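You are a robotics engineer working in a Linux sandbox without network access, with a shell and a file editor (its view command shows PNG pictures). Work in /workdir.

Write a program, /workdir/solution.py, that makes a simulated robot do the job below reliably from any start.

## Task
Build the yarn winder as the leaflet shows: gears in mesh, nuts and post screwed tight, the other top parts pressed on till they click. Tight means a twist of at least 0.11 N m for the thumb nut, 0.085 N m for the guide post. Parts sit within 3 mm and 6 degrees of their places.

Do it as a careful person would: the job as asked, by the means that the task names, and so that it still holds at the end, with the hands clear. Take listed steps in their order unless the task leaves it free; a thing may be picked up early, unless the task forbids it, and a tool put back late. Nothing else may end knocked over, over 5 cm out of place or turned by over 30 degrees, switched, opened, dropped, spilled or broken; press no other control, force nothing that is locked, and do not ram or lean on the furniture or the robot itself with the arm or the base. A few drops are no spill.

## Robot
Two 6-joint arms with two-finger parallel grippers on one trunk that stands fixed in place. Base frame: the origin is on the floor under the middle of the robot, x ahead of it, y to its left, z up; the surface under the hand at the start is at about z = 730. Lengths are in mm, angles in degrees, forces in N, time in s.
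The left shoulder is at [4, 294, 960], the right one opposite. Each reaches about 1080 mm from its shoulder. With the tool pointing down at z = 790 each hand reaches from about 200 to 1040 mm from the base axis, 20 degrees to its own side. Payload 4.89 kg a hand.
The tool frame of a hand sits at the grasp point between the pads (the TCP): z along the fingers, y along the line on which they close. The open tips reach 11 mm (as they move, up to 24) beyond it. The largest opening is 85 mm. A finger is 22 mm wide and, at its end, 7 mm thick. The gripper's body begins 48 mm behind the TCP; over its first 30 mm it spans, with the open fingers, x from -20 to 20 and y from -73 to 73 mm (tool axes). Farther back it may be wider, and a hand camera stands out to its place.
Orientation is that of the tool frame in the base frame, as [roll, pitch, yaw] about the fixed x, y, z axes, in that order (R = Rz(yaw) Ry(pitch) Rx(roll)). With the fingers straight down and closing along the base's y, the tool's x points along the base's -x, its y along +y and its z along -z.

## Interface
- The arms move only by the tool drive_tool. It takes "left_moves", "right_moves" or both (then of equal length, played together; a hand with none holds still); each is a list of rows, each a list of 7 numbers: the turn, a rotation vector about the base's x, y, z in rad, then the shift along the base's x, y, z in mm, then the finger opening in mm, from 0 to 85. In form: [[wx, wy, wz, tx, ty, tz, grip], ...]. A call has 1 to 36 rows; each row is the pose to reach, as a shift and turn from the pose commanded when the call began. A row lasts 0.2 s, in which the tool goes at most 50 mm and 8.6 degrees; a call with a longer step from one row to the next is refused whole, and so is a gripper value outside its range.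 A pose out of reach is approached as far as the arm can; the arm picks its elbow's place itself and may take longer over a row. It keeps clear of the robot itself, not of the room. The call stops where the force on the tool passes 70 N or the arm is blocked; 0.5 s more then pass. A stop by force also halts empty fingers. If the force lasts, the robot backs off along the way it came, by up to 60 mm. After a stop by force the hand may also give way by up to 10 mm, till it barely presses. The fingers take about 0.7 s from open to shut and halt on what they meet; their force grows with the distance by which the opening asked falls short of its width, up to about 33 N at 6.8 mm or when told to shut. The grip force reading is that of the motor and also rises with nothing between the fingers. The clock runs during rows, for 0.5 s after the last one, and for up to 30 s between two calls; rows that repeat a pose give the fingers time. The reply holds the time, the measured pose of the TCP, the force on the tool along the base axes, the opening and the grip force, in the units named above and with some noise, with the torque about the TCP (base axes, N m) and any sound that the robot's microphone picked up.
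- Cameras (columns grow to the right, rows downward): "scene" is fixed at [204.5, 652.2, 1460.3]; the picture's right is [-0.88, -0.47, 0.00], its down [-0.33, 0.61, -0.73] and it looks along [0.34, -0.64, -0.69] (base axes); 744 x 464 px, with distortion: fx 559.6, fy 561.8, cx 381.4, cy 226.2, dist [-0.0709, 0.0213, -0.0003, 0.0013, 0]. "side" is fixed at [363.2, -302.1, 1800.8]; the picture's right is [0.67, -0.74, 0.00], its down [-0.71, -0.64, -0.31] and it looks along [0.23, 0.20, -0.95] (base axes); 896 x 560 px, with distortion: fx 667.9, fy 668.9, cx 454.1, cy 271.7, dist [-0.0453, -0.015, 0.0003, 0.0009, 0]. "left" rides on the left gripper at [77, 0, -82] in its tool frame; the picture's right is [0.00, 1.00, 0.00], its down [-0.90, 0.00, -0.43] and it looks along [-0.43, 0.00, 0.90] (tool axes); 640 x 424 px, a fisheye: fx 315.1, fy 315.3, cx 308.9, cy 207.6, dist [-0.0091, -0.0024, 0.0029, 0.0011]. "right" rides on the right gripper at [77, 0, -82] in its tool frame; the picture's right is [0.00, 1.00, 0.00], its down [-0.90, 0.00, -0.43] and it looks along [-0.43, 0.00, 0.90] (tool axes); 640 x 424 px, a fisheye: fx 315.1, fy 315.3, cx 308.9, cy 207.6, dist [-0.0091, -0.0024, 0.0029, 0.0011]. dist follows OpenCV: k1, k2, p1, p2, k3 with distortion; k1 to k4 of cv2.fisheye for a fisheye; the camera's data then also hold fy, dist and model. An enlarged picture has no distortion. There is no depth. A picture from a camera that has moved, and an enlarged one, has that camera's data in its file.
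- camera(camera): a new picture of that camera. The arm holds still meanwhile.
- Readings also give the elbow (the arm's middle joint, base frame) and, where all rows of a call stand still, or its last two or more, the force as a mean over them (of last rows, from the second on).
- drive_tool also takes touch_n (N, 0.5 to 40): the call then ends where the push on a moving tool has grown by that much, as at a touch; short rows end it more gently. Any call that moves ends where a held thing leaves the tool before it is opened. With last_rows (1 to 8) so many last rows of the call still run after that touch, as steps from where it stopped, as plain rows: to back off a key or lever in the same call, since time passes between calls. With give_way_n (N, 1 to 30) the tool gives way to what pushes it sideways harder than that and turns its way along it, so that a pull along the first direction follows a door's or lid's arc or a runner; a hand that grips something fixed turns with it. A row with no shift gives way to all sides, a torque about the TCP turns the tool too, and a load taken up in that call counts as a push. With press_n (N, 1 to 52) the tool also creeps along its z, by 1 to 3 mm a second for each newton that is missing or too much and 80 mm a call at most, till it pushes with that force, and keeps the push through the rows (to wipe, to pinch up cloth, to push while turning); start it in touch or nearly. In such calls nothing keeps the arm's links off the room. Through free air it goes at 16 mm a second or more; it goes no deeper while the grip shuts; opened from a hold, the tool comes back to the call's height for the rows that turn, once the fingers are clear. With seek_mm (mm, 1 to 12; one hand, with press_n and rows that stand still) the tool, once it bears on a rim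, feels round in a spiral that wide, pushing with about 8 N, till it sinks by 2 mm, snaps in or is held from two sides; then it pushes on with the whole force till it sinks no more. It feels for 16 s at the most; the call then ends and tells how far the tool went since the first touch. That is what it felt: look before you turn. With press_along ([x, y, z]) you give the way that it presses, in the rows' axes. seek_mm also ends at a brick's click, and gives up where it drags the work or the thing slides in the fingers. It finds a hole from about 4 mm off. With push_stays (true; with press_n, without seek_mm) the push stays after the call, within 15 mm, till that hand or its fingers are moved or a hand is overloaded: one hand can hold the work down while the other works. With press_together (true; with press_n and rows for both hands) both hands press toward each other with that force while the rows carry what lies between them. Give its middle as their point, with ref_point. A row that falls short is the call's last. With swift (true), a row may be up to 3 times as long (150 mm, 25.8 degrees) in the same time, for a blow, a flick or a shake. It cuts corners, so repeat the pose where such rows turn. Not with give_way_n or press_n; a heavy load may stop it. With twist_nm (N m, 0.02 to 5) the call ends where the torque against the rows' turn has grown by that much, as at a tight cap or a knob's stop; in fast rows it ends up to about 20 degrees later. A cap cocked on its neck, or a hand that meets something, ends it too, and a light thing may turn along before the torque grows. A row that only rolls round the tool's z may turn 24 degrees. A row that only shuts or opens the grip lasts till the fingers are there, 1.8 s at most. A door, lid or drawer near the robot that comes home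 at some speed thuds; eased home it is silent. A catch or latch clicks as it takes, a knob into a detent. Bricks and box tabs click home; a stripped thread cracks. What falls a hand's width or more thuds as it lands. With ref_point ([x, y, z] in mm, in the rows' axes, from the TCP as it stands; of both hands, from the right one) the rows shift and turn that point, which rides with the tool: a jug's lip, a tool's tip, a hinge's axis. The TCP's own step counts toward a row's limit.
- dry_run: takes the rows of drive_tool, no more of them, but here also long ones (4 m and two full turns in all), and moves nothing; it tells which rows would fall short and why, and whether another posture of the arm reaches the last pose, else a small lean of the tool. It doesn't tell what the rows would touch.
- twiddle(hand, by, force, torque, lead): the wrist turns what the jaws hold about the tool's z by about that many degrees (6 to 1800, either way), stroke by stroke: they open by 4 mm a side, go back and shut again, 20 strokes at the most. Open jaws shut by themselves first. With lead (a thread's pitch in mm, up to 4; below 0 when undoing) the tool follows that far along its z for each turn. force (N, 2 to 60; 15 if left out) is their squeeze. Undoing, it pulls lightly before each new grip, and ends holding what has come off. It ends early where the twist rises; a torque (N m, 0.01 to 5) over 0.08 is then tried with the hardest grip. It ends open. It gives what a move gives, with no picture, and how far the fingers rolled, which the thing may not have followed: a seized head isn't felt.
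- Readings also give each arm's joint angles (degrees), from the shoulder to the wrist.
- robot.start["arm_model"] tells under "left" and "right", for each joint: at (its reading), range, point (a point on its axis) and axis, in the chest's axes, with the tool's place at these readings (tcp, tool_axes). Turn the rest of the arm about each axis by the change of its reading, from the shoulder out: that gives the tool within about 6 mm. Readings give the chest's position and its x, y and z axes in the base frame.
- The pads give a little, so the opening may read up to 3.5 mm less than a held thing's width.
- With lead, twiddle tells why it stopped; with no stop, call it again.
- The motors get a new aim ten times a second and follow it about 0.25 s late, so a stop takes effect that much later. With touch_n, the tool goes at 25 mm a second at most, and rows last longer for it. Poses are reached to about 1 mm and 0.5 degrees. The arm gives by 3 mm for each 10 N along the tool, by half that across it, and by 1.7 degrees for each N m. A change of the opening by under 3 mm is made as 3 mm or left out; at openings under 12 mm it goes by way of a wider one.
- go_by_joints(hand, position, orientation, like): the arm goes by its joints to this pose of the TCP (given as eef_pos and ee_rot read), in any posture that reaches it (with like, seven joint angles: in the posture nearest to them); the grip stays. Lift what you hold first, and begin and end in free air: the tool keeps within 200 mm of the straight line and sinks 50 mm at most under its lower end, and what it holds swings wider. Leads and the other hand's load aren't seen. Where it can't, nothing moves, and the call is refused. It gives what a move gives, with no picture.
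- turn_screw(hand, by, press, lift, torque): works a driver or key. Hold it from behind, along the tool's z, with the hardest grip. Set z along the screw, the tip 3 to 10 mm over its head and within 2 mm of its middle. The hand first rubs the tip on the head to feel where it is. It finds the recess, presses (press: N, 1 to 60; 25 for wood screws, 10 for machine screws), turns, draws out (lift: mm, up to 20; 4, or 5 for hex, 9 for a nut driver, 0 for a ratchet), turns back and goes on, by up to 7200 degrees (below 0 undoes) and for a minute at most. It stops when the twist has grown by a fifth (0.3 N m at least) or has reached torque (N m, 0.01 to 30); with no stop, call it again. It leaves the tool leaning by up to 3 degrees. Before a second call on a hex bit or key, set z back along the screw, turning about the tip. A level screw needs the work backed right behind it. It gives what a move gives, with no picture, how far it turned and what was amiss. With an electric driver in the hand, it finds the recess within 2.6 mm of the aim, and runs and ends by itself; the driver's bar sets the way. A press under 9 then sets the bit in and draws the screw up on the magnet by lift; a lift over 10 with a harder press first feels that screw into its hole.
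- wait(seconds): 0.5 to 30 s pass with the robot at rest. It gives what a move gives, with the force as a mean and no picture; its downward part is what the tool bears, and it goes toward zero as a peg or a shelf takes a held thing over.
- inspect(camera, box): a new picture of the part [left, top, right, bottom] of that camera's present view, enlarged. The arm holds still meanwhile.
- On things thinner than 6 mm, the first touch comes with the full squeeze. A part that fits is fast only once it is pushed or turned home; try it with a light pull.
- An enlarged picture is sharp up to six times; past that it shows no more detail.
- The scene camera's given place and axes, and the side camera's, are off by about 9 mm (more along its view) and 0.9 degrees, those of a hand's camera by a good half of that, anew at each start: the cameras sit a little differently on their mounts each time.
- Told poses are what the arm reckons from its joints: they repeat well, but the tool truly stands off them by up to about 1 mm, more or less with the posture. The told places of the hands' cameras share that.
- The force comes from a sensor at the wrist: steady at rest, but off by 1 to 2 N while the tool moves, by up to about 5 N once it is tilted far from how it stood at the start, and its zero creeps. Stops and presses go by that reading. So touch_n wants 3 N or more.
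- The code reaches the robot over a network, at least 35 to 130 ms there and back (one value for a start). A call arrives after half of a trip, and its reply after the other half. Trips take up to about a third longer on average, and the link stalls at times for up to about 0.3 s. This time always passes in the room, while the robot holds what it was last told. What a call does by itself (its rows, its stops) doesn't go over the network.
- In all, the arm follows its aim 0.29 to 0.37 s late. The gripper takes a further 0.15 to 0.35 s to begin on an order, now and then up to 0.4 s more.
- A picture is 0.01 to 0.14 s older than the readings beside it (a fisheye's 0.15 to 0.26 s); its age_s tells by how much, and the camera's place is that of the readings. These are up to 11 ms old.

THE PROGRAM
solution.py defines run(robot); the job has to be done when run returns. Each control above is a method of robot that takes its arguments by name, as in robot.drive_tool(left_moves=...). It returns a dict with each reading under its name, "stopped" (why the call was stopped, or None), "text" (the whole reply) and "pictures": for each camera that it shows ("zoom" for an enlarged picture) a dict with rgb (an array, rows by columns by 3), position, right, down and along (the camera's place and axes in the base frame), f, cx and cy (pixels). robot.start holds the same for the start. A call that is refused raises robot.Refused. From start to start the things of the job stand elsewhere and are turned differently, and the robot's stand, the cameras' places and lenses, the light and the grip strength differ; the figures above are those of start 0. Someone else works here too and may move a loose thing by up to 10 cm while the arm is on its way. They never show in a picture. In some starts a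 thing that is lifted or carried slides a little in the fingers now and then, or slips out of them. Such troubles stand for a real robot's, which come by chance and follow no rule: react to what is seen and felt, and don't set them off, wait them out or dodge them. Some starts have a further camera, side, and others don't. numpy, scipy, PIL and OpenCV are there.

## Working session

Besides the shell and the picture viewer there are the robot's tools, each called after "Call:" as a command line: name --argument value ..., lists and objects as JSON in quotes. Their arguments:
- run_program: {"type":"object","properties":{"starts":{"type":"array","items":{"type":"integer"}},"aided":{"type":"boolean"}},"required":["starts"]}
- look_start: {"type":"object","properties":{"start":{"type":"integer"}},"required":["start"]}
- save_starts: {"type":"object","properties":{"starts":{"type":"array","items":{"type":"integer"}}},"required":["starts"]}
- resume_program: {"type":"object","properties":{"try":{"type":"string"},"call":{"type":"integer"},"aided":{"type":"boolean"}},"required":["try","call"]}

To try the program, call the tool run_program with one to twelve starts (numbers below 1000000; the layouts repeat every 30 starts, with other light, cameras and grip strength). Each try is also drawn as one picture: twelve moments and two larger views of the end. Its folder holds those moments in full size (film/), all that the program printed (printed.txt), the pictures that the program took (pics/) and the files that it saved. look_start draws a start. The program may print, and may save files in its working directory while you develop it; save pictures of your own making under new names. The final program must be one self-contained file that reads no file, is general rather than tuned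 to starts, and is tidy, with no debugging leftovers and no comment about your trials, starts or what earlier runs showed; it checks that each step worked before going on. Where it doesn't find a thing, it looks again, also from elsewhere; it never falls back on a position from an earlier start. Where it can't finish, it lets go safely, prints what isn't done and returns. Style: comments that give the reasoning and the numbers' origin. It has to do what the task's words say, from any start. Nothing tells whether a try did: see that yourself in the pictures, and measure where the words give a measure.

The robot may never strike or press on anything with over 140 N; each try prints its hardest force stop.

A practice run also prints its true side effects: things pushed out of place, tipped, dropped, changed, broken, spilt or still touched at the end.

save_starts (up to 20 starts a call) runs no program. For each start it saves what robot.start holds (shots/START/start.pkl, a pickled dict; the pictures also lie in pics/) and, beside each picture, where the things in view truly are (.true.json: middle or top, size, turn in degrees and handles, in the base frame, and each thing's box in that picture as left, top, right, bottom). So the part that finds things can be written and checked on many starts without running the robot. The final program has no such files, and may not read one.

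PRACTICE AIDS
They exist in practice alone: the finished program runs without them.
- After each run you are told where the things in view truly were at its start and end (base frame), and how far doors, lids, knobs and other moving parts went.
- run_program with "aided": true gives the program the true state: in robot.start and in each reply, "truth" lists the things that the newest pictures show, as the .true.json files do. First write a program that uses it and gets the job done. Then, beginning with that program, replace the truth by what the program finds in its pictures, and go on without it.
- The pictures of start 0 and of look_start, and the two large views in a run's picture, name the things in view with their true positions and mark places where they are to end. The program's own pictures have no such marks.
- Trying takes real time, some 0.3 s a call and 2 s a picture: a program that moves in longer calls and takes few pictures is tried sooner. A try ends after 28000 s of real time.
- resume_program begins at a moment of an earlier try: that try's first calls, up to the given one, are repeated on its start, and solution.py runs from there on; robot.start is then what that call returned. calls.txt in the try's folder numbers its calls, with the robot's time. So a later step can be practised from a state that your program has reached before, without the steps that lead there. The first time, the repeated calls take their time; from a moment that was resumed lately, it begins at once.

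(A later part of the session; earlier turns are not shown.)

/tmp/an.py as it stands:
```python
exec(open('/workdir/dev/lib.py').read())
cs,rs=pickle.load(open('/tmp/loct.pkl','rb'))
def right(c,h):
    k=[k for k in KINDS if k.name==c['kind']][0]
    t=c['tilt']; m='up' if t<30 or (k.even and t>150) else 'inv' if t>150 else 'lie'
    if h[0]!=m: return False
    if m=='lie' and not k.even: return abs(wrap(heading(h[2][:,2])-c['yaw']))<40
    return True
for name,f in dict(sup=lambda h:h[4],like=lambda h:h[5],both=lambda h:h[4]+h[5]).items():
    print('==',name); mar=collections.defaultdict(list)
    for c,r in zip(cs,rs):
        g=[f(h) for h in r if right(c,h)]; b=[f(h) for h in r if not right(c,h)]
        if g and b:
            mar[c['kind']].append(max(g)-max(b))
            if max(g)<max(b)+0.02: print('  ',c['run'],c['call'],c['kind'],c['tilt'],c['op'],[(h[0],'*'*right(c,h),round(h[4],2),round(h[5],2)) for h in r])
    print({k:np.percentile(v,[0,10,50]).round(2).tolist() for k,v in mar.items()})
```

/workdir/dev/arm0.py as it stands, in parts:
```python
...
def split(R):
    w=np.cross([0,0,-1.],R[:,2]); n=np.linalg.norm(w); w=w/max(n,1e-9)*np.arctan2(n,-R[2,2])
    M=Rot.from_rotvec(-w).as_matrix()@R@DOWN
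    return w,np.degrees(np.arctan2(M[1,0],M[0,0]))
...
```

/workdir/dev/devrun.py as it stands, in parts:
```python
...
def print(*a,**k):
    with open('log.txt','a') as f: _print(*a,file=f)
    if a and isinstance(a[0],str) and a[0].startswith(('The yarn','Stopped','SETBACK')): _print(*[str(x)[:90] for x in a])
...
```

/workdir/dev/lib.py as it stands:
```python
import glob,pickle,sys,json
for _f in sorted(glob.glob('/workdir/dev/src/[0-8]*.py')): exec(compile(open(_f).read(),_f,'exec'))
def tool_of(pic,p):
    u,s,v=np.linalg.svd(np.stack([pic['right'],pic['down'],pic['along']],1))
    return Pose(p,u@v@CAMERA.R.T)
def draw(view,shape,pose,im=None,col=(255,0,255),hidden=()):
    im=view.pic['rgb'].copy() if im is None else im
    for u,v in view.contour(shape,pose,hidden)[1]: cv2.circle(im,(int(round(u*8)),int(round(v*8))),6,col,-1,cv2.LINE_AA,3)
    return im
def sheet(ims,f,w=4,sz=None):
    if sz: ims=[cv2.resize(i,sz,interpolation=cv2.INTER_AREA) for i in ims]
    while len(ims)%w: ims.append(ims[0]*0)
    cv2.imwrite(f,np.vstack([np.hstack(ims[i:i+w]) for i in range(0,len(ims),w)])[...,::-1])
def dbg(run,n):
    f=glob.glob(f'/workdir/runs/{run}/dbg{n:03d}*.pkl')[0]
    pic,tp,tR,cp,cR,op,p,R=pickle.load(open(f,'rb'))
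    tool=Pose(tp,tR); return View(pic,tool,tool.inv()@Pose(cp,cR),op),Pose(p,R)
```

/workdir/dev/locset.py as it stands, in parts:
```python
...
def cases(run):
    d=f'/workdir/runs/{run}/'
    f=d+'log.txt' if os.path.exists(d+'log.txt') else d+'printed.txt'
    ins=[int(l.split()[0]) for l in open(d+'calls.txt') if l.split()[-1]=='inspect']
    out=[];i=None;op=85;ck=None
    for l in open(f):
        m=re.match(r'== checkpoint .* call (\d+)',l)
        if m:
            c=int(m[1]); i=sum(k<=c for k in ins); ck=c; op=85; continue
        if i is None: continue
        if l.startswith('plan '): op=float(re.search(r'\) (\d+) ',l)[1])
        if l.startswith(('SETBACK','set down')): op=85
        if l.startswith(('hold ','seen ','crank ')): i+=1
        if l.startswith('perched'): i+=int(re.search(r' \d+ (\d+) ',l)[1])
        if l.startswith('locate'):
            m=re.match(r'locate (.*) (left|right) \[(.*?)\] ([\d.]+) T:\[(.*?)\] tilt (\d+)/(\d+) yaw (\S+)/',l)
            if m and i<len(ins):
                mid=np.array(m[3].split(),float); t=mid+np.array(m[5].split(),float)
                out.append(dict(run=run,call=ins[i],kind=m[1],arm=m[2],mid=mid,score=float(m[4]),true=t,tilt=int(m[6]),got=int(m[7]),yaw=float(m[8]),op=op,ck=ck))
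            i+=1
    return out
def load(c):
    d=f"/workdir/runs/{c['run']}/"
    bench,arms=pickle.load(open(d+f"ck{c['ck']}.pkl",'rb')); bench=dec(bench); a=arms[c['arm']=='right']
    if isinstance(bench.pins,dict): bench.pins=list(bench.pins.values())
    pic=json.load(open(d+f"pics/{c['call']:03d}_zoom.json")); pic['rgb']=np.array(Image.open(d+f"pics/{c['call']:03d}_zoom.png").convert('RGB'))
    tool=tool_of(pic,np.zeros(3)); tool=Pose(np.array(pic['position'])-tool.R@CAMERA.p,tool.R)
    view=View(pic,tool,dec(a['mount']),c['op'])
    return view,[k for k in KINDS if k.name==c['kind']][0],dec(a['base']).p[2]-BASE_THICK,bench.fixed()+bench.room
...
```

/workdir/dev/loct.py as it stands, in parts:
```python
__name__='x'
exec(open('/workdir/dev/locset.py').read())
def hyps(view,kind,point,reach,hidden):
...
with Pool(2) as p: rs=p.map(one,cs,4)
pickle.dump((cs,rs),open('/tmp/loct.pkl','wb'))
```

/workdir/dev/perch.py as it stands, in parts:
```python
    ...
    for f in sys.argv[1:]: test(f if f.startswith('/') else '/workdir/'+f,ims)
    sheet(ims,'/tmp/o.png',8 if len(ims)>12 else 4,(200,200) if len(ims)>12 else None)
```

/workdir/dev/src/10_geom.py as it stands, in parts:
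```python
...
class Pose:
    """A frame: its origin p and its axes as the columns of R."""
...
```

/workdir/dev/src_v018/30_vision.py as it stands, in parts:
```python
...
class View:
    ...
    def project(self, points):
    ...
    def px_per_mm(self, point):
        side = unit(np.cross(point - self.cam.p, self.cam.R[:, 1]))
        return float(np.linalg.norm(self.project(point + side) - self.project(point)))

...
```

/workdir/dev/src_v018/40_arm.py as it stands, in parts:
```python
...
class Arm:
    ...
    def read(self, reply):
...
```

```bash
cd /workdir && python3 - <<'EOF'
s=open('dev/locset.py').read()
s=s.replace("out=[];i=None","zs=sorted(int(os.path.basename(f).split('_')[0]) for f in glob.glob(d+'pics/*_zoom.json'))\n    out=[];i=None").replace("call=ins[i]","call=zs[i]")
open('dev/locset.py','w').write(s)
EOF
time OMP_NUM_THREADS=1 python3 dev/loct.py; python3 /tmp/an.py
```

```text
== sup
   018_start0 170 middle gear 0 85 [('up', '*', 0.63, np.float64(0.71)), ('inv', '', 0.67, np.float64(0.76))]
   018_start0 209 thumb nut 0 85 [('up', '*', 0.5, np.float64(0.68)), ('inv', '', 0.5, np.float64(0.65)), ('lie', '', 0.25, np.float64(0.27)), ('lie', '', 0.19, np.float64(0.13))]
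   018_start0 237 thumb nut 0 85 [('up', '*', 0.43, np.float64(0.65)), ('inv', '', 0.5, np.float64(0.62)), ('lie', '', 0.22, np.float64(0.26)), ('lie', '', 0.19, np.float64(0.22))]
   018_start0 240 thumb nut 0 38.0 [('up', '*', 0.55, np.float64(0.67)), ('inv', '', 0.57, np.float64(0.64)), ('lie', '', 0.2, np.float64(0.32)), ('lie', '', 0.22, np.float64(0.28))]
   018_start0 295 thumb nut 0 85 [('up', '*', 0.42, np.float64(0.6)), ('inv', '', 0.46, np.float64(0.59)), ('lie', '', 0.22, np.float64(0.25)), ('lie', '', 0.21, np.float64(0.25))]
   018_start0 298 thumb nut 0 38.0 [('up', '*', 0.41, np.float64(0.55)), ('inv', '', 0.44, np.float64(0.6)), ('lie', '', 0.22, np.float64(0.29)), ('lie', '', 0.24, np.float64(0.24))]
   018_start0 509 crank handle 86 85 [('up', '', 0.19, np.float64(0.17)), ('inv', '', 0.17, np.float64(0.26)), ('lie', '', 0.56, np.float64(0.6)), ('lie', '*', 0.19, np.float64(0.29))]
   018_start0 512 crank handle 86 37.0 [('up', '', 0.13, np.float64(0.09)), ('inv', '', 0.17, np.float64(0.2)), ('lie', '', 0.68, np.float64(0.58)), ('lie', '*', 0.22, np.float64(0.25))]
   018_start14 159 middle gear 0 85 [('up', '*', 0.66, np.float64(0.7)), ('inv', '', 0.69, np.float64(0.79))]
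   018_start14 163 middle gear 0 40.0 [('up', '*', 0.68, np.float64(0.65)), ('inv', '', 0.73, np.float64(0.73))]
   018_start14 221 thumb nut 0 38.0 [('up', '*', 0.4, np.float64(0.54)), ('inv', '', 0.47, np.float64(0.56)), ('lie', '', 0.24, np.float64(0.26)), ('lie', '', 0.2, np.float64(0.22))]
   018_start14 303 thumb nut 0 85 [('up', '*', 0.49, np.float64(0.66)), ('inv', '', 0.48, np.float64(0.66)), ('lie', '', 0.18, np.float64(0.25)), ('lie', '', 0.19, np.float64(0.16))]
   018_start14 306 thumb nut 0 38.0 [('up', '*', 0.39, np.float64(0.63)), ('inv', '', 0.43, np.float64(0.67)), ('lie', '', 0.23, np.float64(0.31)), ('lie', '', 0.22, np.float64(0.26))]
   018_start14 591 crank handle 86 85 [('up', '', 0.24, np.float64(0.25)), ('inv', '', 0.24, np.float64(0.28)), ('lie', '', 0.7, np.float64(0.63)), ('lie', '*', 0.17, np.float64(0.33))]
   018_start14 594 crank handle 86 37.0 [('up', '', 0.15, np.float64(0.18)), ('inv', '', 0.19, np.float64(0.3)), ('lie', '', 0.76, np.float64(0.6)), ('lie', '*', 0.17, np.float64(0.23))]
   018_start3 138 middle gear 0 85 [('up', '*', 0.5, np.float64(0.69)), ('inv', '', 0.56, np.float64(0.8))]
   018_start3 157 middle gear 0 85 [('up', '*', 0.56, np.float64(0.71)), ('inv', '', 0.56, np.float64(0.78))]
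   018_start3 161 middle gear 0 40.0 [('up', '*', 0.54, np.float64(0.65)), ('inv', '', 0.65, np.float64(0.74))]
   018_start3 197 thumb nut 0 85 [('up', '*', 0.5, np.float64(0.69)), ('inv', '', 0.57, np.float64(0.67)), ('lie', '', 0.29, np.float64(0.27)), ('lie', '', 0.21, np.float64(0.22))]
   018_start3 225 thumb nut 0 85 [('up', '*', 0.51, np.float64(0.71)), ('inv', '', 0.49, np.float64(0.68)), ('lie', '', 0.23, np.float64(0.3)), ('lie', '', 0.2, np.float64(0.16))]
   018_start3 229 thumb nut 0 38.0 [('up', '*', 0.43, np.float64(0.63)), ('inv', '', 0.51, np.float64(0.63)), ('lie', '', 0.27, np.float64(0.29)), ('lie', '', 0.3, np.float64(0.24))]
   018_start3 289 thumb nut 0 38.0 [('up', '*', 0.39, np.float64(0.51)), ('inv', '', 0.44, np.float64(0.53)), ('lie', '', 0.24, np.float64(0.25)), ('lie', '', 0.23, np.float64(0.21))]
   018_start3 597 crank handle 86 85 [('up', '', 0.16, np.float64(0.15)), ('inv', '', 0.16, np.float64(0.13)), ('lie', '', 0.67, np.float64(0.59)), ('lie', '*', 0.25, np.float64(0.23))]
   018_start3 600 crank handle 86 37.0 [('up', '', 0.17, np.float64(0.1)), ('inv', '', 0.19, np.float64(0.19)), ('lie', '', 0.67, np.float64(0.57)), ('lie', '*', 0.3, np.float64(0.24))]
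   018_start6 111 spacer 0 36.0 [('up', '*', 0.08, np.float64(0.02)), ('lie', '', 0.08, np.float64(0.03)), ('lie', '', 0.08, np.float64(0.02))]
   018_start6 197 middle gear 0 85 [('up', '*', 0.63, np.float64(0.72)), ('inv', '', 0.68, np.float64(0.77))]
   018_start6 200 middle gear 0 40.0 [('up', '*', 0.58, np.float64(0.66)), ('inv', '', 0.64, np.float64(0.75))]
   018_start6 265 thumb nut 0 38.0 [('up', '*', 0.52, np.float64(0.55)), ('inv', '', 0.55, np.float64(0.55)), ('lie', '', 0.25, np.float64(0.26)), ('lie', '', 0.21, np.float64(0.23))]
   018_start6 349 thumb nut 0 38.0 [('up', '*', 0.49, np.float64(0.62)), ('inv', '', 0.51, np.float64(0.64)), ('lie', '', 0.25, np.float64(0.29)), ('lie', '', 0.26, np.float64(0.27))]
   018_start6 652 crank handle 86 85 [('up', '', 0.19, np.float64(0.24)), ('inv', '', 0.16, np.float64(0.33)), ('lie', '', 0.71, np.float64(0.62)), ('lie', '*', 0.23, np.float64(0.3))]
   018_start6 655 crank handle 86 37.0 [('up', '', 0.08, np.float64(0.1)), ('inv', '', 0.08, np.float64(0.19)), ('lie', '', 0.68, np.float64(0.58)), ('lie', '*', 0.19, np.float64(0.28))]
   019_start8 294 middle gear 0 85 [('up', '*', 0.64, np.float64(0.72)), ('inv', '', 0.72, np.float64(0.78))]
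   019_start8 298 middle gear 0 40.0 [('up', '*', 0.61, np.float64(0.67)), ('inv', '', 0.64, np.float64(0.77))]
   019_start8 312 middle gear 0 85 [('up', '*', 0.58, np.float64(0.72)), ('inv', '', 0.74, np.float64(0.78))]
   019_start8 315 middle gear 0 40.0 [('up', '*', 0.67, np.float64(0.65)), ('inv', '', 0.68, np.float64(0.73))]
   020_start10 149 middle gear 0 85 [('up', '*', 0.63, np.float64(0.72)), ('inv', '', 0.72, np.float64(0.78))]
   020_start10 152 middle gear 0 40.0 [('up', '*', 0.68, np.float64(0.63)), ('inv', '', 0.7, np.float64(0.73))]
   020_start10 193 thumb nut 0 38.0 [('up', '*', 0.42, np.float64(0.64)), ('inv', '', 0.42, np.float64(0.66)), ('lie', '', 0.41, np.float64(0.33)), ('lie', '', 0.43, np.float64(0.3))]
   020_start10 197 thumb nut 0 38.0 [('up', '*', 0.39, np.float64(0.63)), ('inv', '', 0.39, np.float64(0.65)), ('lie', '', 0.34, np.float64(0.31)), ('lie', '', 0.36, np.float64(0.29))]
   020_start10 200 thumb nut 0 38.0 [('up', '*', 0.41, np.float64(0.65)), ('inv', '', 0.41, np.float64(0.67)), ('lie', '', 0.46, np.float64(0.31)), ('lie', '', 0.39, np.float64(0.3))]
   020_start10 227 thumb nut 0 38.0 [('up', '*', 0.48, np.float64(0.63)), ('inv', '', 0.49, np.float64(0.65)), ('lie', '', 0.22, np.float64(0.32)), ('lie', '', 0.24, np.float64(0.28))]
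   020_start10 277 thumb nut 180 85 [('up', '', 0.52, np.float64(0.72)), ('inv', '*', 0.46, np.float64(0.68)), ('lie', '', 0.31, np.float64(0.19)), ('lie', '', 0.29, np.float64(0.16))]
   020_start10 281 thumb nut 180 38.0 [('up', '', 0.38, np.float64(0.55)), ('inv', '*', 0.44, np.float64(0.54)), ('lie', '', 0.45, np.float64(0.25)), ('lie', '', 0.42, np.float64(0.26))]
   020_start10 287 thumb nut 180 85 [('up', '', 0.43, np.float64(0.69)), ('inv', '*', 0.36, np.float64(0.69)), ('lie', '', 0.31, np.float64(0.25)), ('lie', '', 0.33, np.float64(0.19))]
   020_start10 290 thumb nut 180 38.0 [('up', '', 0.48, np.float64(0.62)), ('inv', '*', 0.38, np.float64(0.64)), ('lie', '', 0.35, np.float64(0.32)), ('lie', '', 0.4, np.float64(0.3))]
   020_start10 296 thumb nut 180 85 [('up', '', 0.43, np.float64(0.71)), ('inv', '*', 0.37, np.float64(0.75)), ('lie', '', 0.3, np.float64(0.25)), ('lie', '', 0.36, np.float64(0.24))]
   020_start10 300 thumb nut 180 38.0 [('up', '', 0.4, np.float64(0.48)), ('inv', '*', 0.44, np.float64(0.49)), ('lie', '', 0.45, np.float64(0.26)), ('lie', '', 0.41, np.float64(0.24))]
   020_start10 306 thumb nut 180 85 [('up', '', 0.4, np.float64(0.53)), ('inv', '*', 0.41, np.float64(0.61)), ('lie', '', 0.41, np.float64(0.25)), ('lie', '', 0.48, np.float64(0.14))]
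   020_start4 228 middle gear 0 40.0 [('up', '*', 0.54, np.float64(0.64)), ('inv', '', 0.57, np.float64(0.72))]
   020_start4 264 thumb nut 0 85 [('up', '*', 0.46, np.float64(0.63)), ('inv', '', 0.47, np.float64(0.63)), ('lie', '', 0.19, np.float64(0.23)), ('lie', '', 0.17, np.float64(0.21))]
   020_start5 218 middle gear 0 85 [('up', '*', 0.57, np.float64(0.71)), ('inv', '', 0.67, np.float64(0.78))]
   020_start5 221 middle gear 0 40.0 [('up', '*', 0.57, np.float64(0.72)), ('inv', '', 0.71, np.float64(0.77))]
   020_start5 236 middle gear 0 85 [('up', '*', 0.6, np.float64(0.71)), ('inv', '', 0.65, np.float64(0.79))]
   020_start5 239 middle gear 0 40.0 [('up', '*', 0.68, np.float64(0.68)), ('inv', '', 0.69, np.float64(0.7))]
   020_start5 294 thumb nut 0 85 [('up', '*', 0.49, np.float64(0.66)), ('inv', '', 0.56, np.float64(0.68)), ('lie', '', 0.26, np.float64(0.24)), ('lie', '', 0.25, np.float64(0.2))]
   020_start5 297 thumb nut 0 38.0 [('up', '*', 0.45, np.float64(0.61)), ('inv', '', 0.47, np.float64(0.63)), ('lie', '', 0.28, np.float64(0.3)), ('lie', '', 0.29, np.float64(0.24))]
   020_start5 320 thumb nut 0 85 [('up', '*', 0.53, np.float64(0.65)), ('inv', '', 0.55, np.float64(0.63)), ('lie', '', 0.31, np.float64(0.27)), ('lie', '', 0.24, np.float64(0.28))]
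   020_start5 323 thumb nut 0 38.0 [('up', '*', 0.5, np.float64(0.55)), ('inv', '', 0.53, np.float64(0.55)), ('lie', '', 0.27, np.float64(0.3)), ('lie', '', 0.3, np.float64(0.23))]
   020_start5 428 thumb nut 0 85 [('up', '*', 0.47, np.float64(0.64)), ('inv', '', 0.48, np.float64(0.64)), ('lie', '', 0.24, np.float64(0.25)), ('lie', '', 0.19, np.float64(0.15))]
   020_start5 431 thumb nut 0 38.0 [('up', '*', 0.58, np.float64(0.67)), ('inv', '', 0.62, np.float64(0.63)), ('lie', '', 0.25, np.float64(0.3)), ('lie', '', 0.22, np.float64(0.3))]
   020_start5 964 crank handle 86 85 [('up', '', 0.14, np.float64(0.13)), ('inv', '', 0.17, np.float64(0.26)), ('lie', '', 0.6, np.float64(0.6)), ('lie', '*', 0.19, np.float64(0.31))]
   020_start5 967 crank handle 86 37.0 [('up', '', 0.1, np.float64(0.19)), ('inv', '', 0.1, np.float64(0.07)), ('lie', '', 0.64, np.float64(0.61)), ('lie', '*', 0.17, np.float64(0.24))]
   020_start8 176 middle gear 0 85 [('up', '*', 0.62, np.float64(0.72)), ('inv', '', 0.74, np.float64(0.78))]
   020_start8 179 middle gear 0 40.0 [('up', '*', 0.62, np.float64(0.67)), ('inv', '', 0.69, np.float64(0.78))]
   020_start8 195 middle gear 0 85 [('up', '*', 0.57, np.float64(0.72)), ('inv', '', 0.73, np.float64(0.78))]
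   020_start8 198 middle gear 0 40.0 [('up', '*', 0.68, np.float64(0.64)), ('inv', '', 0.72, np.float64(0.74))]
   020_start8 315 thumb nut 0 85 [('up', '*', 0.5, np.float64(0.66)), ('inv', '', 0.49, np.float64(0.63)), ('lie', '', 0.22, np.float64(0.27)), ('lie', '', 0.18, np.float64(0.24))]
   020_start8 318 thumb nut 0 38.0 [('up', '*', 0.53, np.float64(0.62)), ('inv', '', 0.56, np.float64(0.64)), ('lie', '', 0.23, np.float64(0.32)), ('lie', '', 0.23, np.float64(0.28))]
   020_start8 370 thumb nut 178 38.0 [('up', '', 0.32, np.float64(0.53)), ('inv', '*', 0.33, np.float64(0.55)), ('lie', '', 0.32, np.float64(0.28)), ('lie', '', 0.32, np.float64(0.26))]
   020_start8 375 thumb nut 178 38.0 [('up', '', 0.35, np.float64(0.32)), ('inv', '*', 0.35, np.float64(0.48)), ('lie', '', 0.37, np.float64(0.37)), ('lie', '', 0.28, np.float64(0.25))]
   020_start8 382 thumb nut 178 85 [('up', '', 0.38, np.float64(0.45)), ('inv', '*', 0.36, np.float64(0.45)), ('lie', '', 0.32, np.float64(0.21)), ('lie', '', 0.32, np.float64(0.13))]
   020_start8 385 thumb nut 178 38.0 [('up', '', 0.3, np.float64(0.46)), ('inv', '*', 0.34, np.float64(0.49)), ('lie', '', 0.33, np.float64(0.28)), ('lie', '', 0.33, np.float64(0.25))]
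   020_start8 399 thumb nut 178 85 [('up', '', 0.39, np.float64(0.64)), ('inv', '*', 0.38, np.float64(0.64)), ('lie', '', 0.21, np.float64(0.17)), ('lie', '', 0.27, np.float64(0.24))]
   020_start8 402 thumb nut 178 38.0 [('up', '', 0.32, np.float64(0.49)), ('inv', '*', 0.33, np.float64(0.53)), ('lie', '', 0.32, np.float64(0.27)), ('lie', '', 0.33, np.float64(0.26))]
   020_start8 408 thumb nut 178 85 [('up', '', 0.4, np.float64(0.48)), ('inv', '*', 0.35, np.float64(0.48)), ('lie', '', 0.32, np.float64(0.24)), ('lie', '', 0.33, np.float64(0.18))]
   020_start8 411 thumb nut 178 38.0 [('up', '', 0.34, np.float64(0.5)), ('inv', '*', 0.34, np.float64(0.54)), ('lie', '', 0.38, np.float64(0.29)), ('lie', '', 0.41, np.float64(0.26))]
   020_start9 251 middle gear 0 85 [('up', '*', 0.61, np.float64(0.72)), ('inv', '', 0.69, np.float64(0.77))]
   020_start9 255 middle gear 0 40.0 [('up', '*', 0.57, np.float64(0.67)), ('inv', '', 0.59, np.float64(0.72))]
   020_start9 290 thumb nut 0 85 [('up', '*', 0.51, np.float64(0.64)), ('inv', '', 0.5, np.float64(0.64)), ('lie', '', 0.21, np.float64(0.26)), ('lie', '', 0.19, np.float64(0.2))]
   020_start9 346 thumb nut 0 38.0 [('up', '*', 0.53, np.float64(0.57)), ('inv', '', 0.58, np.float64(0.6)), ('lie', '', 0.33, np.float64(0.28)), ('lie', '', 0.35, np.float64(0.24))]
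   020_start9 381 thumb nut 0 85 [('up', '*', 0.4, np.float64(0.51)), ('inv', '', 0.41, np.float64(0.49)), ('lie', '', 0.35, np.float64(0.15)), ('lie', '', 0.4, np.float64(0.1))]
   020_start9 451 thumb nut 0 38.0 [('up', '*', 0.55, np.float64(0.56)), ('inv', '', 0.58, np.float64(0.56)), ('lie', '', 0.38, np.float64(0.27)), ('lie', '', 0.35, np.float64(0.24))]
   020_start9 503 thumb nut 0 85 [('up', '*', 0.55, np.float64(0.71)), ('inv', '', 0.57, np.float64(0.7)), ('lie', '', 0.27, np.float64(0.15)), ('lie', '', 0.31, np.float64(0.15))]
   020_start9 506 thumb nut 0 38.0 [('up', '*', 0.55, np.float64(0.65)), ('inv', '', 0.55, np.float64(0.68)), ('lie', '', 0.35, np.float64(0.34)), ('lie', '', 0.31, np.float64(0.28))]
   020_start9 761 guide eye 98 85 [('up', '', 0.33, np.float64(0.3)), ('lie', '', 0.48, np.float64(0.46)), ('lie', '*', 0.25, np.float64(0.25))]
   020_start9 830 guide eye 98 85 [('up', '', 0.32, np.float64(0.27)), ('lie', '', 0.39, np.float64(0.48)), ('lie', '*', 0.31, np.float64(0.3))]
   020_start9 967 crank handle 86 85 [('up', '', 0.17, np.float64(0.2)), ('inv', '', 0.21, np.float64(0.34)), ('lie', '', 0.7, np.float64(0.58)), ('lie', '*', 0.21, np.float64(0.26))]
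   020_start9 970 crank handle 86 37.0 [('up', '', 0.22, np.float64(0.25)), ('inv', '', 0.13, np.float64(0.22)), ('lie', '', 0.66, np.float64(0.6)), ('lie', '*', 0.18, np.float64(0.25))]
{'spacer': [0.0, 0.34, 0.47], 'small gear': [0.16, 0.2, 0.34], 'middle gear': [-0.16, -0.12, -0.03], 'thumb nut': [-0.1, -0.06, 0.0], 'platter': [0.42, 0.46, 0.55], 'guide post': [0.08, 0.3, 0.42], 'tension spool': [0.13, 0.17, 0.31], 'guide eye': [-0.24, 0.16, 0.29], 'winding cone': [0.24, 0.33, 0.42], 'crank handle': [-0.59, -0.49, 0.29]}
== like
   018_start0 170 middle gear 0 85 [('up', '*', 0.63, np.float64(0.71)), ('inv', '', 0.67, np.float64(0.76))]
   018_start0 173 middle gear 0 40.0 [('up', '*', 0.64, np.float64(0.68)), ('inv', '', 0.62, np.float64(0.72))]
   018_start0 213 thumb nut 0 38.0 [('up', '*', 0.49, np.float64(0.66)), ('inv', '', 0.37, np.float64(0.66)), ('lie', '', 0.26, np.float64(0.32)), ('lie', '', 0.24, np.float64(0.27))]
< truncated lines 95-186 >
...t9 451 thumb nut 0 38.0 [('up', '*', 0.55, np.float64(0.56)), ('inv', '', 0.58, np.float64(0.56)), ('lie', '', 0.38, np.float64(0.27)), ('lie', '', 0.35, np.float64(0.24))]
   020_start9 503 thumb nut 0 85 [('up', '*', 0.55, np.float64(0.71)), ('inv', '', 0.57, np.float64(0.7)), ('lie', '', 0.27, np.float64(0.15)), ('lie', '', 0.31, np.float64(0.15))]
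   020_start9 506 thumb nut 0 38.0 [('up', '*', 0.55, np.float64(0.65)), ('inv', '', 0.55, np.float64(0.68)), ('lie', '', 0.35, np.float64(0.34)), ('lie', '', 0.31, np.float64(0.28))]
   020_start9 761 guide eye 98 85 [('up', '', 0.33, np.float64(0.3)), ('lie', '', 0.48, np.float64(0.46)), ('lie', '*', 0.25, np.float64(0.25))]
   020_start9 830 guide eye 98 85 [('up', '', 0.32, np.float64(0.27)), ('lie', '', 0.39, np.float64(0.48)), ('lie', '*', 0.31, np.float64(0.3))]
   020_start9 967 crank handle 86 85 [('up', '', 0.17, np.float64(0.2)), ('inv', '', 0.21, np.float64(0.34)), ('lie', '', 0.7, np.float64(0.58)), ('lie', '*', 0.21, np.float64(0.26))]
   020_start9 970 crank handle 86 37.0 [('up', '', 0.22, np.float64(0.25)), ('inv', '', 0.13, np.float64(0.22)), ('lie', '', 0.66, np.float64(0.6)), ('lie', '*', 0.18, np.float64(0.25))]
{'spacer': [-0.0, 0.3, 0.35], 'small gear': [0.17, 0.24, 0.29], 'middle gear': [-0.11, -0.1, -0.06], 'thumb nut': [-0.65, -0.02, 0.01], 'platter': [0.18, 0.18, 0.26], 'guide post': [0.15, 0.21, 0.35], 'tension spool': [0.12, 0.17, 0.33], 'guide eye': [-0.21, 0.18, 0.3], 'winding cone': [0.2, 0.24, 0.3], 'crank handle': [-0.37, -0.35, 0.15]}
== both
   018_start0 170 middle gear 0 85 [('up', '*', 0.63, np.float64(0.71)), ('inv', '', 0.67, np.float64(0.76))]
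   018_start0 173 middle gear 0 40.0 [('up', '*', 0.64, np.float64(0.68)), ('inv', '', 0.62, np.float64(0.72))]
   018_start0 237 thumb nut 0 85 [('up', '*', 0.43, np.float64(0.65)), ('inv', '', 0.5, np.float64(0.62)), ('lie', '', 0.22, np.float64(0.26)), ('lie', '', 0.19, np.float64(0.22))]
   018_start0 240 thumb nut 0 38.0 [('up', '*', 0.55, np.float64(0.67)), ('inv', '', 0.57, np.float64(0.64)), ('lie', '', 0.2, np.float64(0.32)), ('lie', '', 0.22, np.float64(0.28))]
   018_start0 295 thumb nut 0 85 [('up', '*', 0.42, np.float64(0.6)), ('inv', '', 0.46, np.float64(0.59)), ('lie', '', 0.22, np.float64(0.25)), ('lie', '', 0.21, np.float64(0.25))]
   018_start0 298 thumb nut 0 38.0 [('up', '*', 0.41, np.float64(0.55)), ('inv', '', 0.44, np.float64(0.6)), ('lie', '', 0.22, np.float64(0.29)), ('lie', '', 0.24, np.float64(0.24))]
   018_start0 509 crank handle 86 85 [('up', '', 0.19, np.float64(0.17)), ('inv', '', 0.17, np.float64(0.26)), ('lie', '', 0.56, np.float64(0.6)), ('lie', '*', 0.19, np.float64(0.29))]
   018_start0 512 crank handle 86 37.0 [('up', '', 0.13, np.float64(0.09)), ('inv', '', 0.17, np.float64(0.2)), ('lie', '', 0.68, np.float64(0.58)), ('lie', '*', 0.22, np.float64(0.25))]
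   018_start14 140 middle gear 0 85 [('up', '*', 0.66, np.float64(0.7)), ('inv', '', 0.58, np.float64(0.78))]
   018_start14 144 middle gear 0 40.0 [('up', '*', 0.66, np.float64(0.73)), ('inv', '', 0.6, np.float64(0.79))]
   018_start14 159 middle gear 0 85 [('up', '*', 0.66, np.float64(0.7)), ('inv', '', 0.69, np.float64(0.79))]
   018_start14 163 middle gear 0 40.0 [('up', '*', 0.68, np.float64(0.65)), ('inv', '', 0.73, np.float64(0.73))]
   018_start14 202 thumb nut 0 38.0 [('up', '*', 0.65, 0), ('inv', '', 0.56, np.float64(0.65)), ('lie', '', 0.23, np.float64(0.31)), ('lie', '', 0.33, 0)]
   018_start14 221 thumb nut 0 38.0 [('up', '*', 0.4, np.float64(0.54)), ('inv', '', 0.47, np.float64(0.56)), ('lie', '', 0.24, np.float64(0.26)), ('lie', '', 0.2, np.float64(0.22))]
   018_start14 248 thumb nut 0 38.0 [('up', '*', 0.44, np.float64(0.66)), ('inv', '', 0.42, np.float64(0.67)), ('lie', '', 0.21, np.float64(0.31)), ('lie', '', 0.19, np.float64(0.26))]
   018_start14 303 thumb nut 0 85 [('up', '*', 0.49, np.float64(0.66)), ('inv', '', 0.48, np.float64(0.66)), ('lie', '', 0.18, np.float64(0.25)), ('lie', '', 0.19, np.float64(0.16))]
   018_start14 306 thumb nut 0 38.0 [('up', '*', 0.39, np.float64(0.63)), ('inv', '', 0.43, np.float64(0.67)), ('lie', '', 0.23, np.float64(0.31)), ('lie', '', 0.22, np.float64(0.26))]
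   018_start14 591 crank handle 86 85 [('up', '', 0.24, np.float64(0.25)), ('inv', '', 0.24, np.float64(0.28)), ('lie', '', 0.7, np.float64(0.63)), ('lie', '*', 0.17, np.float64(0.33))]
   018_start14 594 crank handle 86 37.0 [('up', '', 0.15, np.float64(0.18)), ('inv', '', 0.19, np.float64(0.3)), ('lie', '', 0.76, np.float64(0.6)), ('lie', '*', 0.17, np.float64(0.23))]
   018_start3 138 middle gear 0 85 [('up', '*', 0.5, np.float64(0.69)), ('inv', '', 0.56, np.float64(0.8))]
   018_start3 157 middle gear 0 85 [('up', '*', 0.56, np.float64(0.71)), ('inv', '', 0.56, np.float64(0.78))]
   018_start3 161 middle gear 0 40.0 [('up', '*', 0.54, np.float64(0.65)), ('inv', '', 0.65, np.float64(0.74))]
   018_start3 197 thumb nut 0 85 [('up', '*', 0.5, np.float64(0.69)), ('inv', '', 0.57, np.float64(0.67)), ('lie', '', 0.29, np.float64(0.27)), ('lie', '', 0.21, np.float64(0.22))]
   018_start3 229 thumb nut 0 38.0 [('up', '*', 0.43, np.float64(0.63)), ('inv', '', 0.51, np.float64(0.63)), ('lie', '', 0.27, np.float64(0.29)), ('lie', '', 0.3, np.float64(0.24))]
   018_start3 289 thumb nut 0 38.0 [('up', '*', 0.39, np.float64(0.51)), ('inv', '', 0.44, np.float64(0.53)), ('lie', '', 0.24, np.float64(0.25)), ('lie', '', 0.23, np.float64(0.21))]
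   018_start3 597 crank handle 86 85 [('up', '', 0.16, np.float64(0.15)), ('inv', '', 0.16, np.float64(0.13)), ('lie', '', 0.67, np.float64(0.59)), ('lie', '*', 0.25, np.float64(0.23))]
   018_start3 600 crank handle 86 37.0 [('up', '', 0.17, np.float64(0.1)), ('inv', '', 0.19, np.float64(0.19)), ('lie', '', 0.67, np.float64(0.57)), ('lie', '*', 0.3, np.float64(0.24))]
   018_start6 111 spacer 0 36.0 [('up', '*', 0.08, np.float64(0.02)), ('lie', '', 0.08, np.float64(0.03)), ('lie', '', 0.08, np.float64(0.02))]
   018_start6 197 middle gear 0 85 [('up', '*', 0.63, np.float64(0.72)), ('inv', '', 0.68, np.float64(0.77))]
   018_start6 200 middle gear 0 40.0 [('up', '*', 0.58, np.float64(0.66)), ('inv', '', 0.64, np.float64(0.75))]
   018_start6 265 thumb nut 0 38.0 [('up', '*', 0.52, np.float64(0.55)), ('inv', '', 0.55, np.float64(0.55)), ('lie', '', 0.25, np.float64(0.26)), ('lie', '', 0.21, np.float64(0.23))]
   018_start6 293 thumb nut 0 38.0 [('up', '*', 0.56, np.float64(0.63)), ('inv', '', 0.54, np.float64(0.64)), ('lie', '', 0.28, np.float64(0.3)), ('lie', '', 0.28, np.float64(0.28))]
   018_start6 349 thumb nut 0 38.0 [('up', '*', 0.49, np.float64(0.62)), ('inv', '', 0.51, np.float64(0.64)), ('lie', '', 0.25, np.float64(0.29)), ('lie', '', 0.26, np.float64(0.27))]
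   018_start6 652 crank handle 86 85 [('up', '', 0.19, np.float64(0.24)), ('inv', '', 0.16, np.float64(0.33)), ('lie', '', 0.71, np.float64(0.62)), ('lie', '*', 0.23, np.float64(0.3))]
   018_start6 655 crank handle 86 37.0 [('up', '', 0.08, np.float64(0.1)), ('inv', '', 0.08, np.float64(0.19)), ('lie', '', 0.68, np.float64(0.58)), ('lie', '*', 0.19, np.float64(0.28))]
   019_start8 294 middle gear 0 85 [('up', '*', 0.64, np.float64(0.72)), ('inv', '', 0.72, np.float64(0.78))]
   019_start8 298 middle gear 0 40.0 [('up', '*', 0.61, np.float64(0.67)), ('inv', '', 0.64, np.float64(0.77))]
   019_start8 312 middle gear 0 85 [('up', '*', 0.58, np.float64(0.72)), ('inv', '', 0.74, np.float64(0.78))]
   019_start8 315 middle gear 0 40.0 [('up', '*', 0.67, np.float64(0.65)), ('inv', '', 0.68, np.float64(0.73))]
   020_start10 149 middle gear 0 85 [('up', '*', 0.63, np.float64(0.72)), ('inv', '', 0.72, np.float64(0.78))]
   020_start10 152 middle gear 0 40.0 [('up', '*', 0.68, np.float64(0.63)), ('inv', '', 0.7, np.float64(0.73))]
   020_start10 193 thumb nut 0 38.0 [('up', '*', 0.42, np.float64(0.64)), ('inv', '', 0.42, np.float64(0.66)), ('lie', '', 0.41, np.float64(0.33)), ('lie', '', 0.43, np.float64(0.3))]
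   020_start10 197 thumb nut 0 38.0 [('up', '*', 0.39, np.float64(0.63)), ('inv', '', 0.39, np.float64(0.65)), ('lie', '', 0.34, np.float64(0.31)), ('lie', '', 0.36, np.float64(0.29))]
   020_start10 200 thumb nut 0 38.0 [('up', '*', 0.41, np.float64(0.65)), ('inv', '', 0.41, np.float64(0.67)), ('lie', '', 0.46, np.float64(0.31)), ('lie', '', 0.39, np.float64(0.3))]
   020_start10 227 thumb nut 0 38.0 [('up', '*', 0.48, np.float64(0.63)), ('inv', '', 0.49, np.float64(0.65)), ('lie', '', 0.22, np.float64(0.32)), ('lie', '', 0.24, np.float64(0.28))]
   020_start10 277 thumb nut 180 85 [('up', '', 0.52, np.float64(0.72)), ('inv', '*', 0.46, np.float64(0.68)), ('lie', '', 0.31, np.float64(0.19)), ('lie', '', 0.29, np.float64(0.16))]
   020_start10 287 thumb nut 180 85 [('up', '', 0.43, np.float64(0.69)), ('inv', '*', 0.36, np.float64(0.69)), ('lie', '', 0.31, np.float64(0.25)), ('lie', '', 0.33, np.float64(0.19))]
   020_start10 290 thumb nut 180 38.0 [('up', '', 0.48, np.float64(0.62)), ('inv', '*', 0.38, np.float64(0.64)), ('lie', '', 0.35, np.float64(0.32)), ('lie', '', 0.4, np.float64(0.3))]
   020_start10 296 thumb nut 180 85 [('up', '', 0.43, np.float64(0.71)), ('inv', '*', 0.37, np.float64(0.75)), ('lie', '', 0.3, np.float64(0.25)), ('lie', '', 0.36, np.float64(0.24))]
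   020_start4 228 middle gear 0 40.0 [('up', '*', 0.54, np.float64(0.64)), ('inv', '', 0.57, np.float64(0.72))]
   020_start4 264 thumb nut 0 85 [('up', '*', 0.46, np.float64(0.63)), ('inv', '', 0.47, np.float64(0.63)), ('lie', '', 0.19, np.float64(0.23)), ('lie', '', 0.17, np.float64(0.21))]
   020_start5 218 middle gear 0 85 [('up', '*', 0.57, np.float64(0.71)), ('inv', '', 0.67, np.float64(0.78))]
   020_start5 221 middle gear 0 40.0 [('up', '*', 0.57, np.float64(0.72)), ('inv', '', 0.71, np.float64(0.77))]
   020_start5 236 middle gear 0 85 [('up', '*', 0.6, np.float64(0.71)), ('inv', '', 0.65, np.float64(0.79))]
   020_start5 239 middle gear 0 40.0 [('up', '*', 0.68, np.float64(0.68)), ('inv', '', 0.69, np.float64(0.7))]
   020_start5 294 thumb nut 0 85 [('up', '*', 0.49, np.float64(0.66)), ('inv', '', 0.56, np.float64(0.68)), ('lie', '', 0.26, np.float64(0.24)), ('lie', '', 0.25, np.float64(0.2))]
   020_start5 297 thumb nut 0 38.0 [('up', '*', 0.45, np.float64(0.61)), ('inv', '', 0.47, np.float64(0.63)), ('lie', '', 0.28, np.float64(0.3)), ('lie', '', 0.29, np.float64(0.24))]
   020_start5 320 thumb nut 0 85 [('up', '*', 0.53, np.float64(0.65)), ('inv', '', 0.55, np.float64(0.63)), ('lie', '', 0.31, np.float64(0.27)), ('lie', '', 0.24, np.float64(0.28))]
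   020_start5 323 thumb nut 0 38.0 [('up', '*', 0.5, np.float64(0.55)), ('inv', '', 0.53, np.float64(0.55)), ('lie', '', 0.27, np.float64(0.3)), ('lie', '', 0.3, np.float64(0.23))]
   020_start5 428 thumb nut 0 85 [('up', '*', 0.47, np.float64(0.64)), ('inv', '', 0.48, np.float64(0.64)), ('lie', '', 0.24, np.float64(0.25)), ('lie', '', 0.19, np.float64(0.15))]
   020_start5 431 thumb nut 0 38.0 [('up', '*', 0.58, np.float64(0.67)), ('inv', '', 0.62, np.float64(0.63)), ('lie', '', 0.25, np.float64(0.3)), ('lie', '', 0.22, np.float64(0.3))]
   020_start5 964 crank handle 86 85 [('up', '', 0.14, np.float64(0.13)), ('inv', '', 0.17, np.float64(0.26)), ('lie', '', 0.6, np.float64(0.6)), ('lie', '*', 0.19, np.float64(0.31))]
   020_start5 967 crank handle 86 37.0 [('up', '', 0.1, np.float64(0.19)), ('inv', '', 0.1, np.float64(0.07)), ('lie', '', 0.64, np.float64(0.61)), ('lie', '*', 0.17, np.float64(0.24))]
   020_start8 176 middle gear 0 85 [('up', '*', 0.62, np.float64(0.72)), ('inv', '', 0.74, np.float64(0.78))]
   020_start8 179 middle gear 0 40.0 [('up', '*', 0.62, np.float64(0.67)), ('inv', '', 0.69, np.float64(0.78))]
   020_start8 195 middle gear 0 85 [('up', '*', 0.57, np.float64(0.72)), ('inv', '', 0.73, np.float64(0.78))]
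   020_start8 198 middle gear 0 40.0 [('up', '*', 0.68, np.float64(0.64)), ('inv', '', 0.72, np.float64(0.74))]
   020_start8 318 thumb nut 0 38.0 [('up', '*', 0.53, np.float64(0.62)), ('inv', '', 0.56, np.float64(0.64)), ('lie', '', 0.23, np.float64(0.32)), ('lie', '', 0.23, np.float64(0.28))]
   020_start8 382 thumb nut 178 85 [('up', '', 0.38, np.float64(0.45)), ('inv', '*', 0.36, np.float64(0.45)), ('lie', '', 0.32, np.float64(0.21)), ('lie', '', 0.32, np.float64(0.13))]
   020_start8 399 thumb nut 178 85 [('up', '', 0.39, np.float64(0.64)), ('inv', '*', 0.38, np.float64(0.64)), ('lie', '', 0.21, np.float64(0.17)), ('lie', '', 0.27, np.float64(0.24))]
   020_start8 408 thumb nut 178 85 [('up', '', 0.4, np.float64(0.48)), ('inv', '*', 0.35, np.float64(0.48)), ('lie', '', 0.32, np.float64(0.24)), ('lie', '', 0.33, np.float64(0.18))]
   020_start9 251 middle gear 0 85 [('up', '*', 0.61, np.float64(0.72)), ('inv', '', 0.69, np.float64(0.77))]
   020_start9 255 middle gear 0 40.0 [('up', '*', 0.57, np.float64(0.67)), ('inv', '', 0.59, np.float64(0.72))]
   020_start9 290 thumb nut 0 85 [('up', '*', 0.51, np.float64(0.64)), ('inv', '', 0.5, np.float64(0.64)), ('lie', '', 0.21, np.float64(0.26)), ('lie', '', 0.19, np.float64(0.2))]
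   020_start9 346 thumb nut 0 38.0 [('up', '*', 0.53, np.float64(0.57)), ('inv', '', 0.58, np.float64(0.6)), ('lie', '', 0.33, np.float64(0.28)), ('lie', '', 0.35, np.float64(0.24))]
   020_start9 381 thumb nut 0 85 [('up', '*', 0.4, np.float64(0.51)), ('inv', '', 0.41, np.float64(0.49)), ('lie', '', 0.35, np.float64(0.15)), ('lie', '', 0.4, np.float64(0.1))]
   020_start9 451 thumb nut 0 38.0 [('up', '*', 0.55, np.float64(0.56)), ('inv', '', 0.58, np.float64(0.56)), ('lie', '', 0.38, np.float64(0.27)), ('lie', '', 0.35, np.float64(0.24))]
   020_start9 503 thumb nut 0 85 [('up', '*', 0.55, np.float64(0.71)), ('inv', '', 0.57, np.float64(0.7)), ('lie', '', 0.27, np.float64(0.15)), ('lie', '', 0.31, np.float64(0.15))]
   020_start9 506 thumb nut 0 38.0 [('up', '*', 0.55, np.float64(0.65)), ('inv', '', 0.55, np.float64(0.68)), ('lie', '', 0.35, np.float64(0.34)), ('lie', '', 0.31, np.float64(0.28))]
   020_start9 761 guide eye 98 85 [('up', '', 0.33, np.float64(0.3)), ('lie', '', 0.48, np.float64(0.46)), ('lie', '*', 0.25, np.float64(0.25))]
   020_start9 830 guide eye 98 85 [('up', '', 0.32, np.float64(0.27)), ('lie', '', 0.39, np.float64(0.48)), ('lie', '*', 0.31, np.float64(0.3))]
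   020_start9 967 crank handle 86 85 [('up', '', 0.17, np.float64(0.2)), ('inv', '', 0.21, np.float64(0.34)), ('lie', '', 0.7, np.float64(0.58)), ('lie', '*', 0.21, np.float64(0.26))]
   020_start9 970 crank handle 86 37.0 [('up', '', 0.22, np.float64(0.25)), ('inv', '', 0.13, np.float64(0.22)), ('lie', '', 0.66, np.float64(0.6)), ('lie', '*', 0.18, np.float64(0.25))]
{'spacer': [-0.0, 0.68, 0.83], 'small gear': [0.39, 0.44, 0.64], 'middle gear': [-0.22, -0.19, -0.12], 'thumb nut': [-0.57, -0.07, 0.02], 'platter': [0.61, 0.64, 0.78], 'guide post': [0.23, 0.52, 0.8], 'tension spool': [0.29, 0.39, 0.6], 'guide eye': [-0.45, 0.42, 0.6], 'winding cone': [0.54, 0.59, 0.71], 'crank handle': [-0.96, -0.83, 0.45]}
real	0m55.169s
user	1m46.921s
sys	0m1.526s
```

```bash
cd /workdir && cat > /tmp/v.py <<'EOF'
__name__='x'
exec(open('/workdir/dev/locset.py').read())
cs,rs=pickle.load(open('/tmp/loct.pkl','rb'))
ims=[]
sel=[(c,r) for c,r in zip(cs,rs) if c['kind']=='thumb nut']
inv=[x for x in sel if x[0]['tilt']>150]; up=[x for x in sel if x[0]['tilt']<30]
print(len(inv),len(up))
for c,r in inv[:6]+inv[7:13]+up[::5][:12]:
    view,kind,table,hidden=load(c)
    m=Pose(r[0][1],r[0][2])@kind.shape.middle; u=view.project(m).astype(int); h=int(19*view.px_per_mm(m))
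    im=np.pad(view.pic['rgb'],((h,h),(h,h),(0,0)))[u[1]:u[1]+2*h,u[0]:u[0]+2*h]
    ims.append(cv2.putText(cv2.resize(im,(260,260),interpolation=cv2.INTER_CUBIC),f"{c['tilt']} {c['op']}",(4,16),0,.5,(255,0,0)))
sheet(ims,'/tmp/o.png',6)
EOF
python3 /tmp/v.py
```

```text
19 60
```

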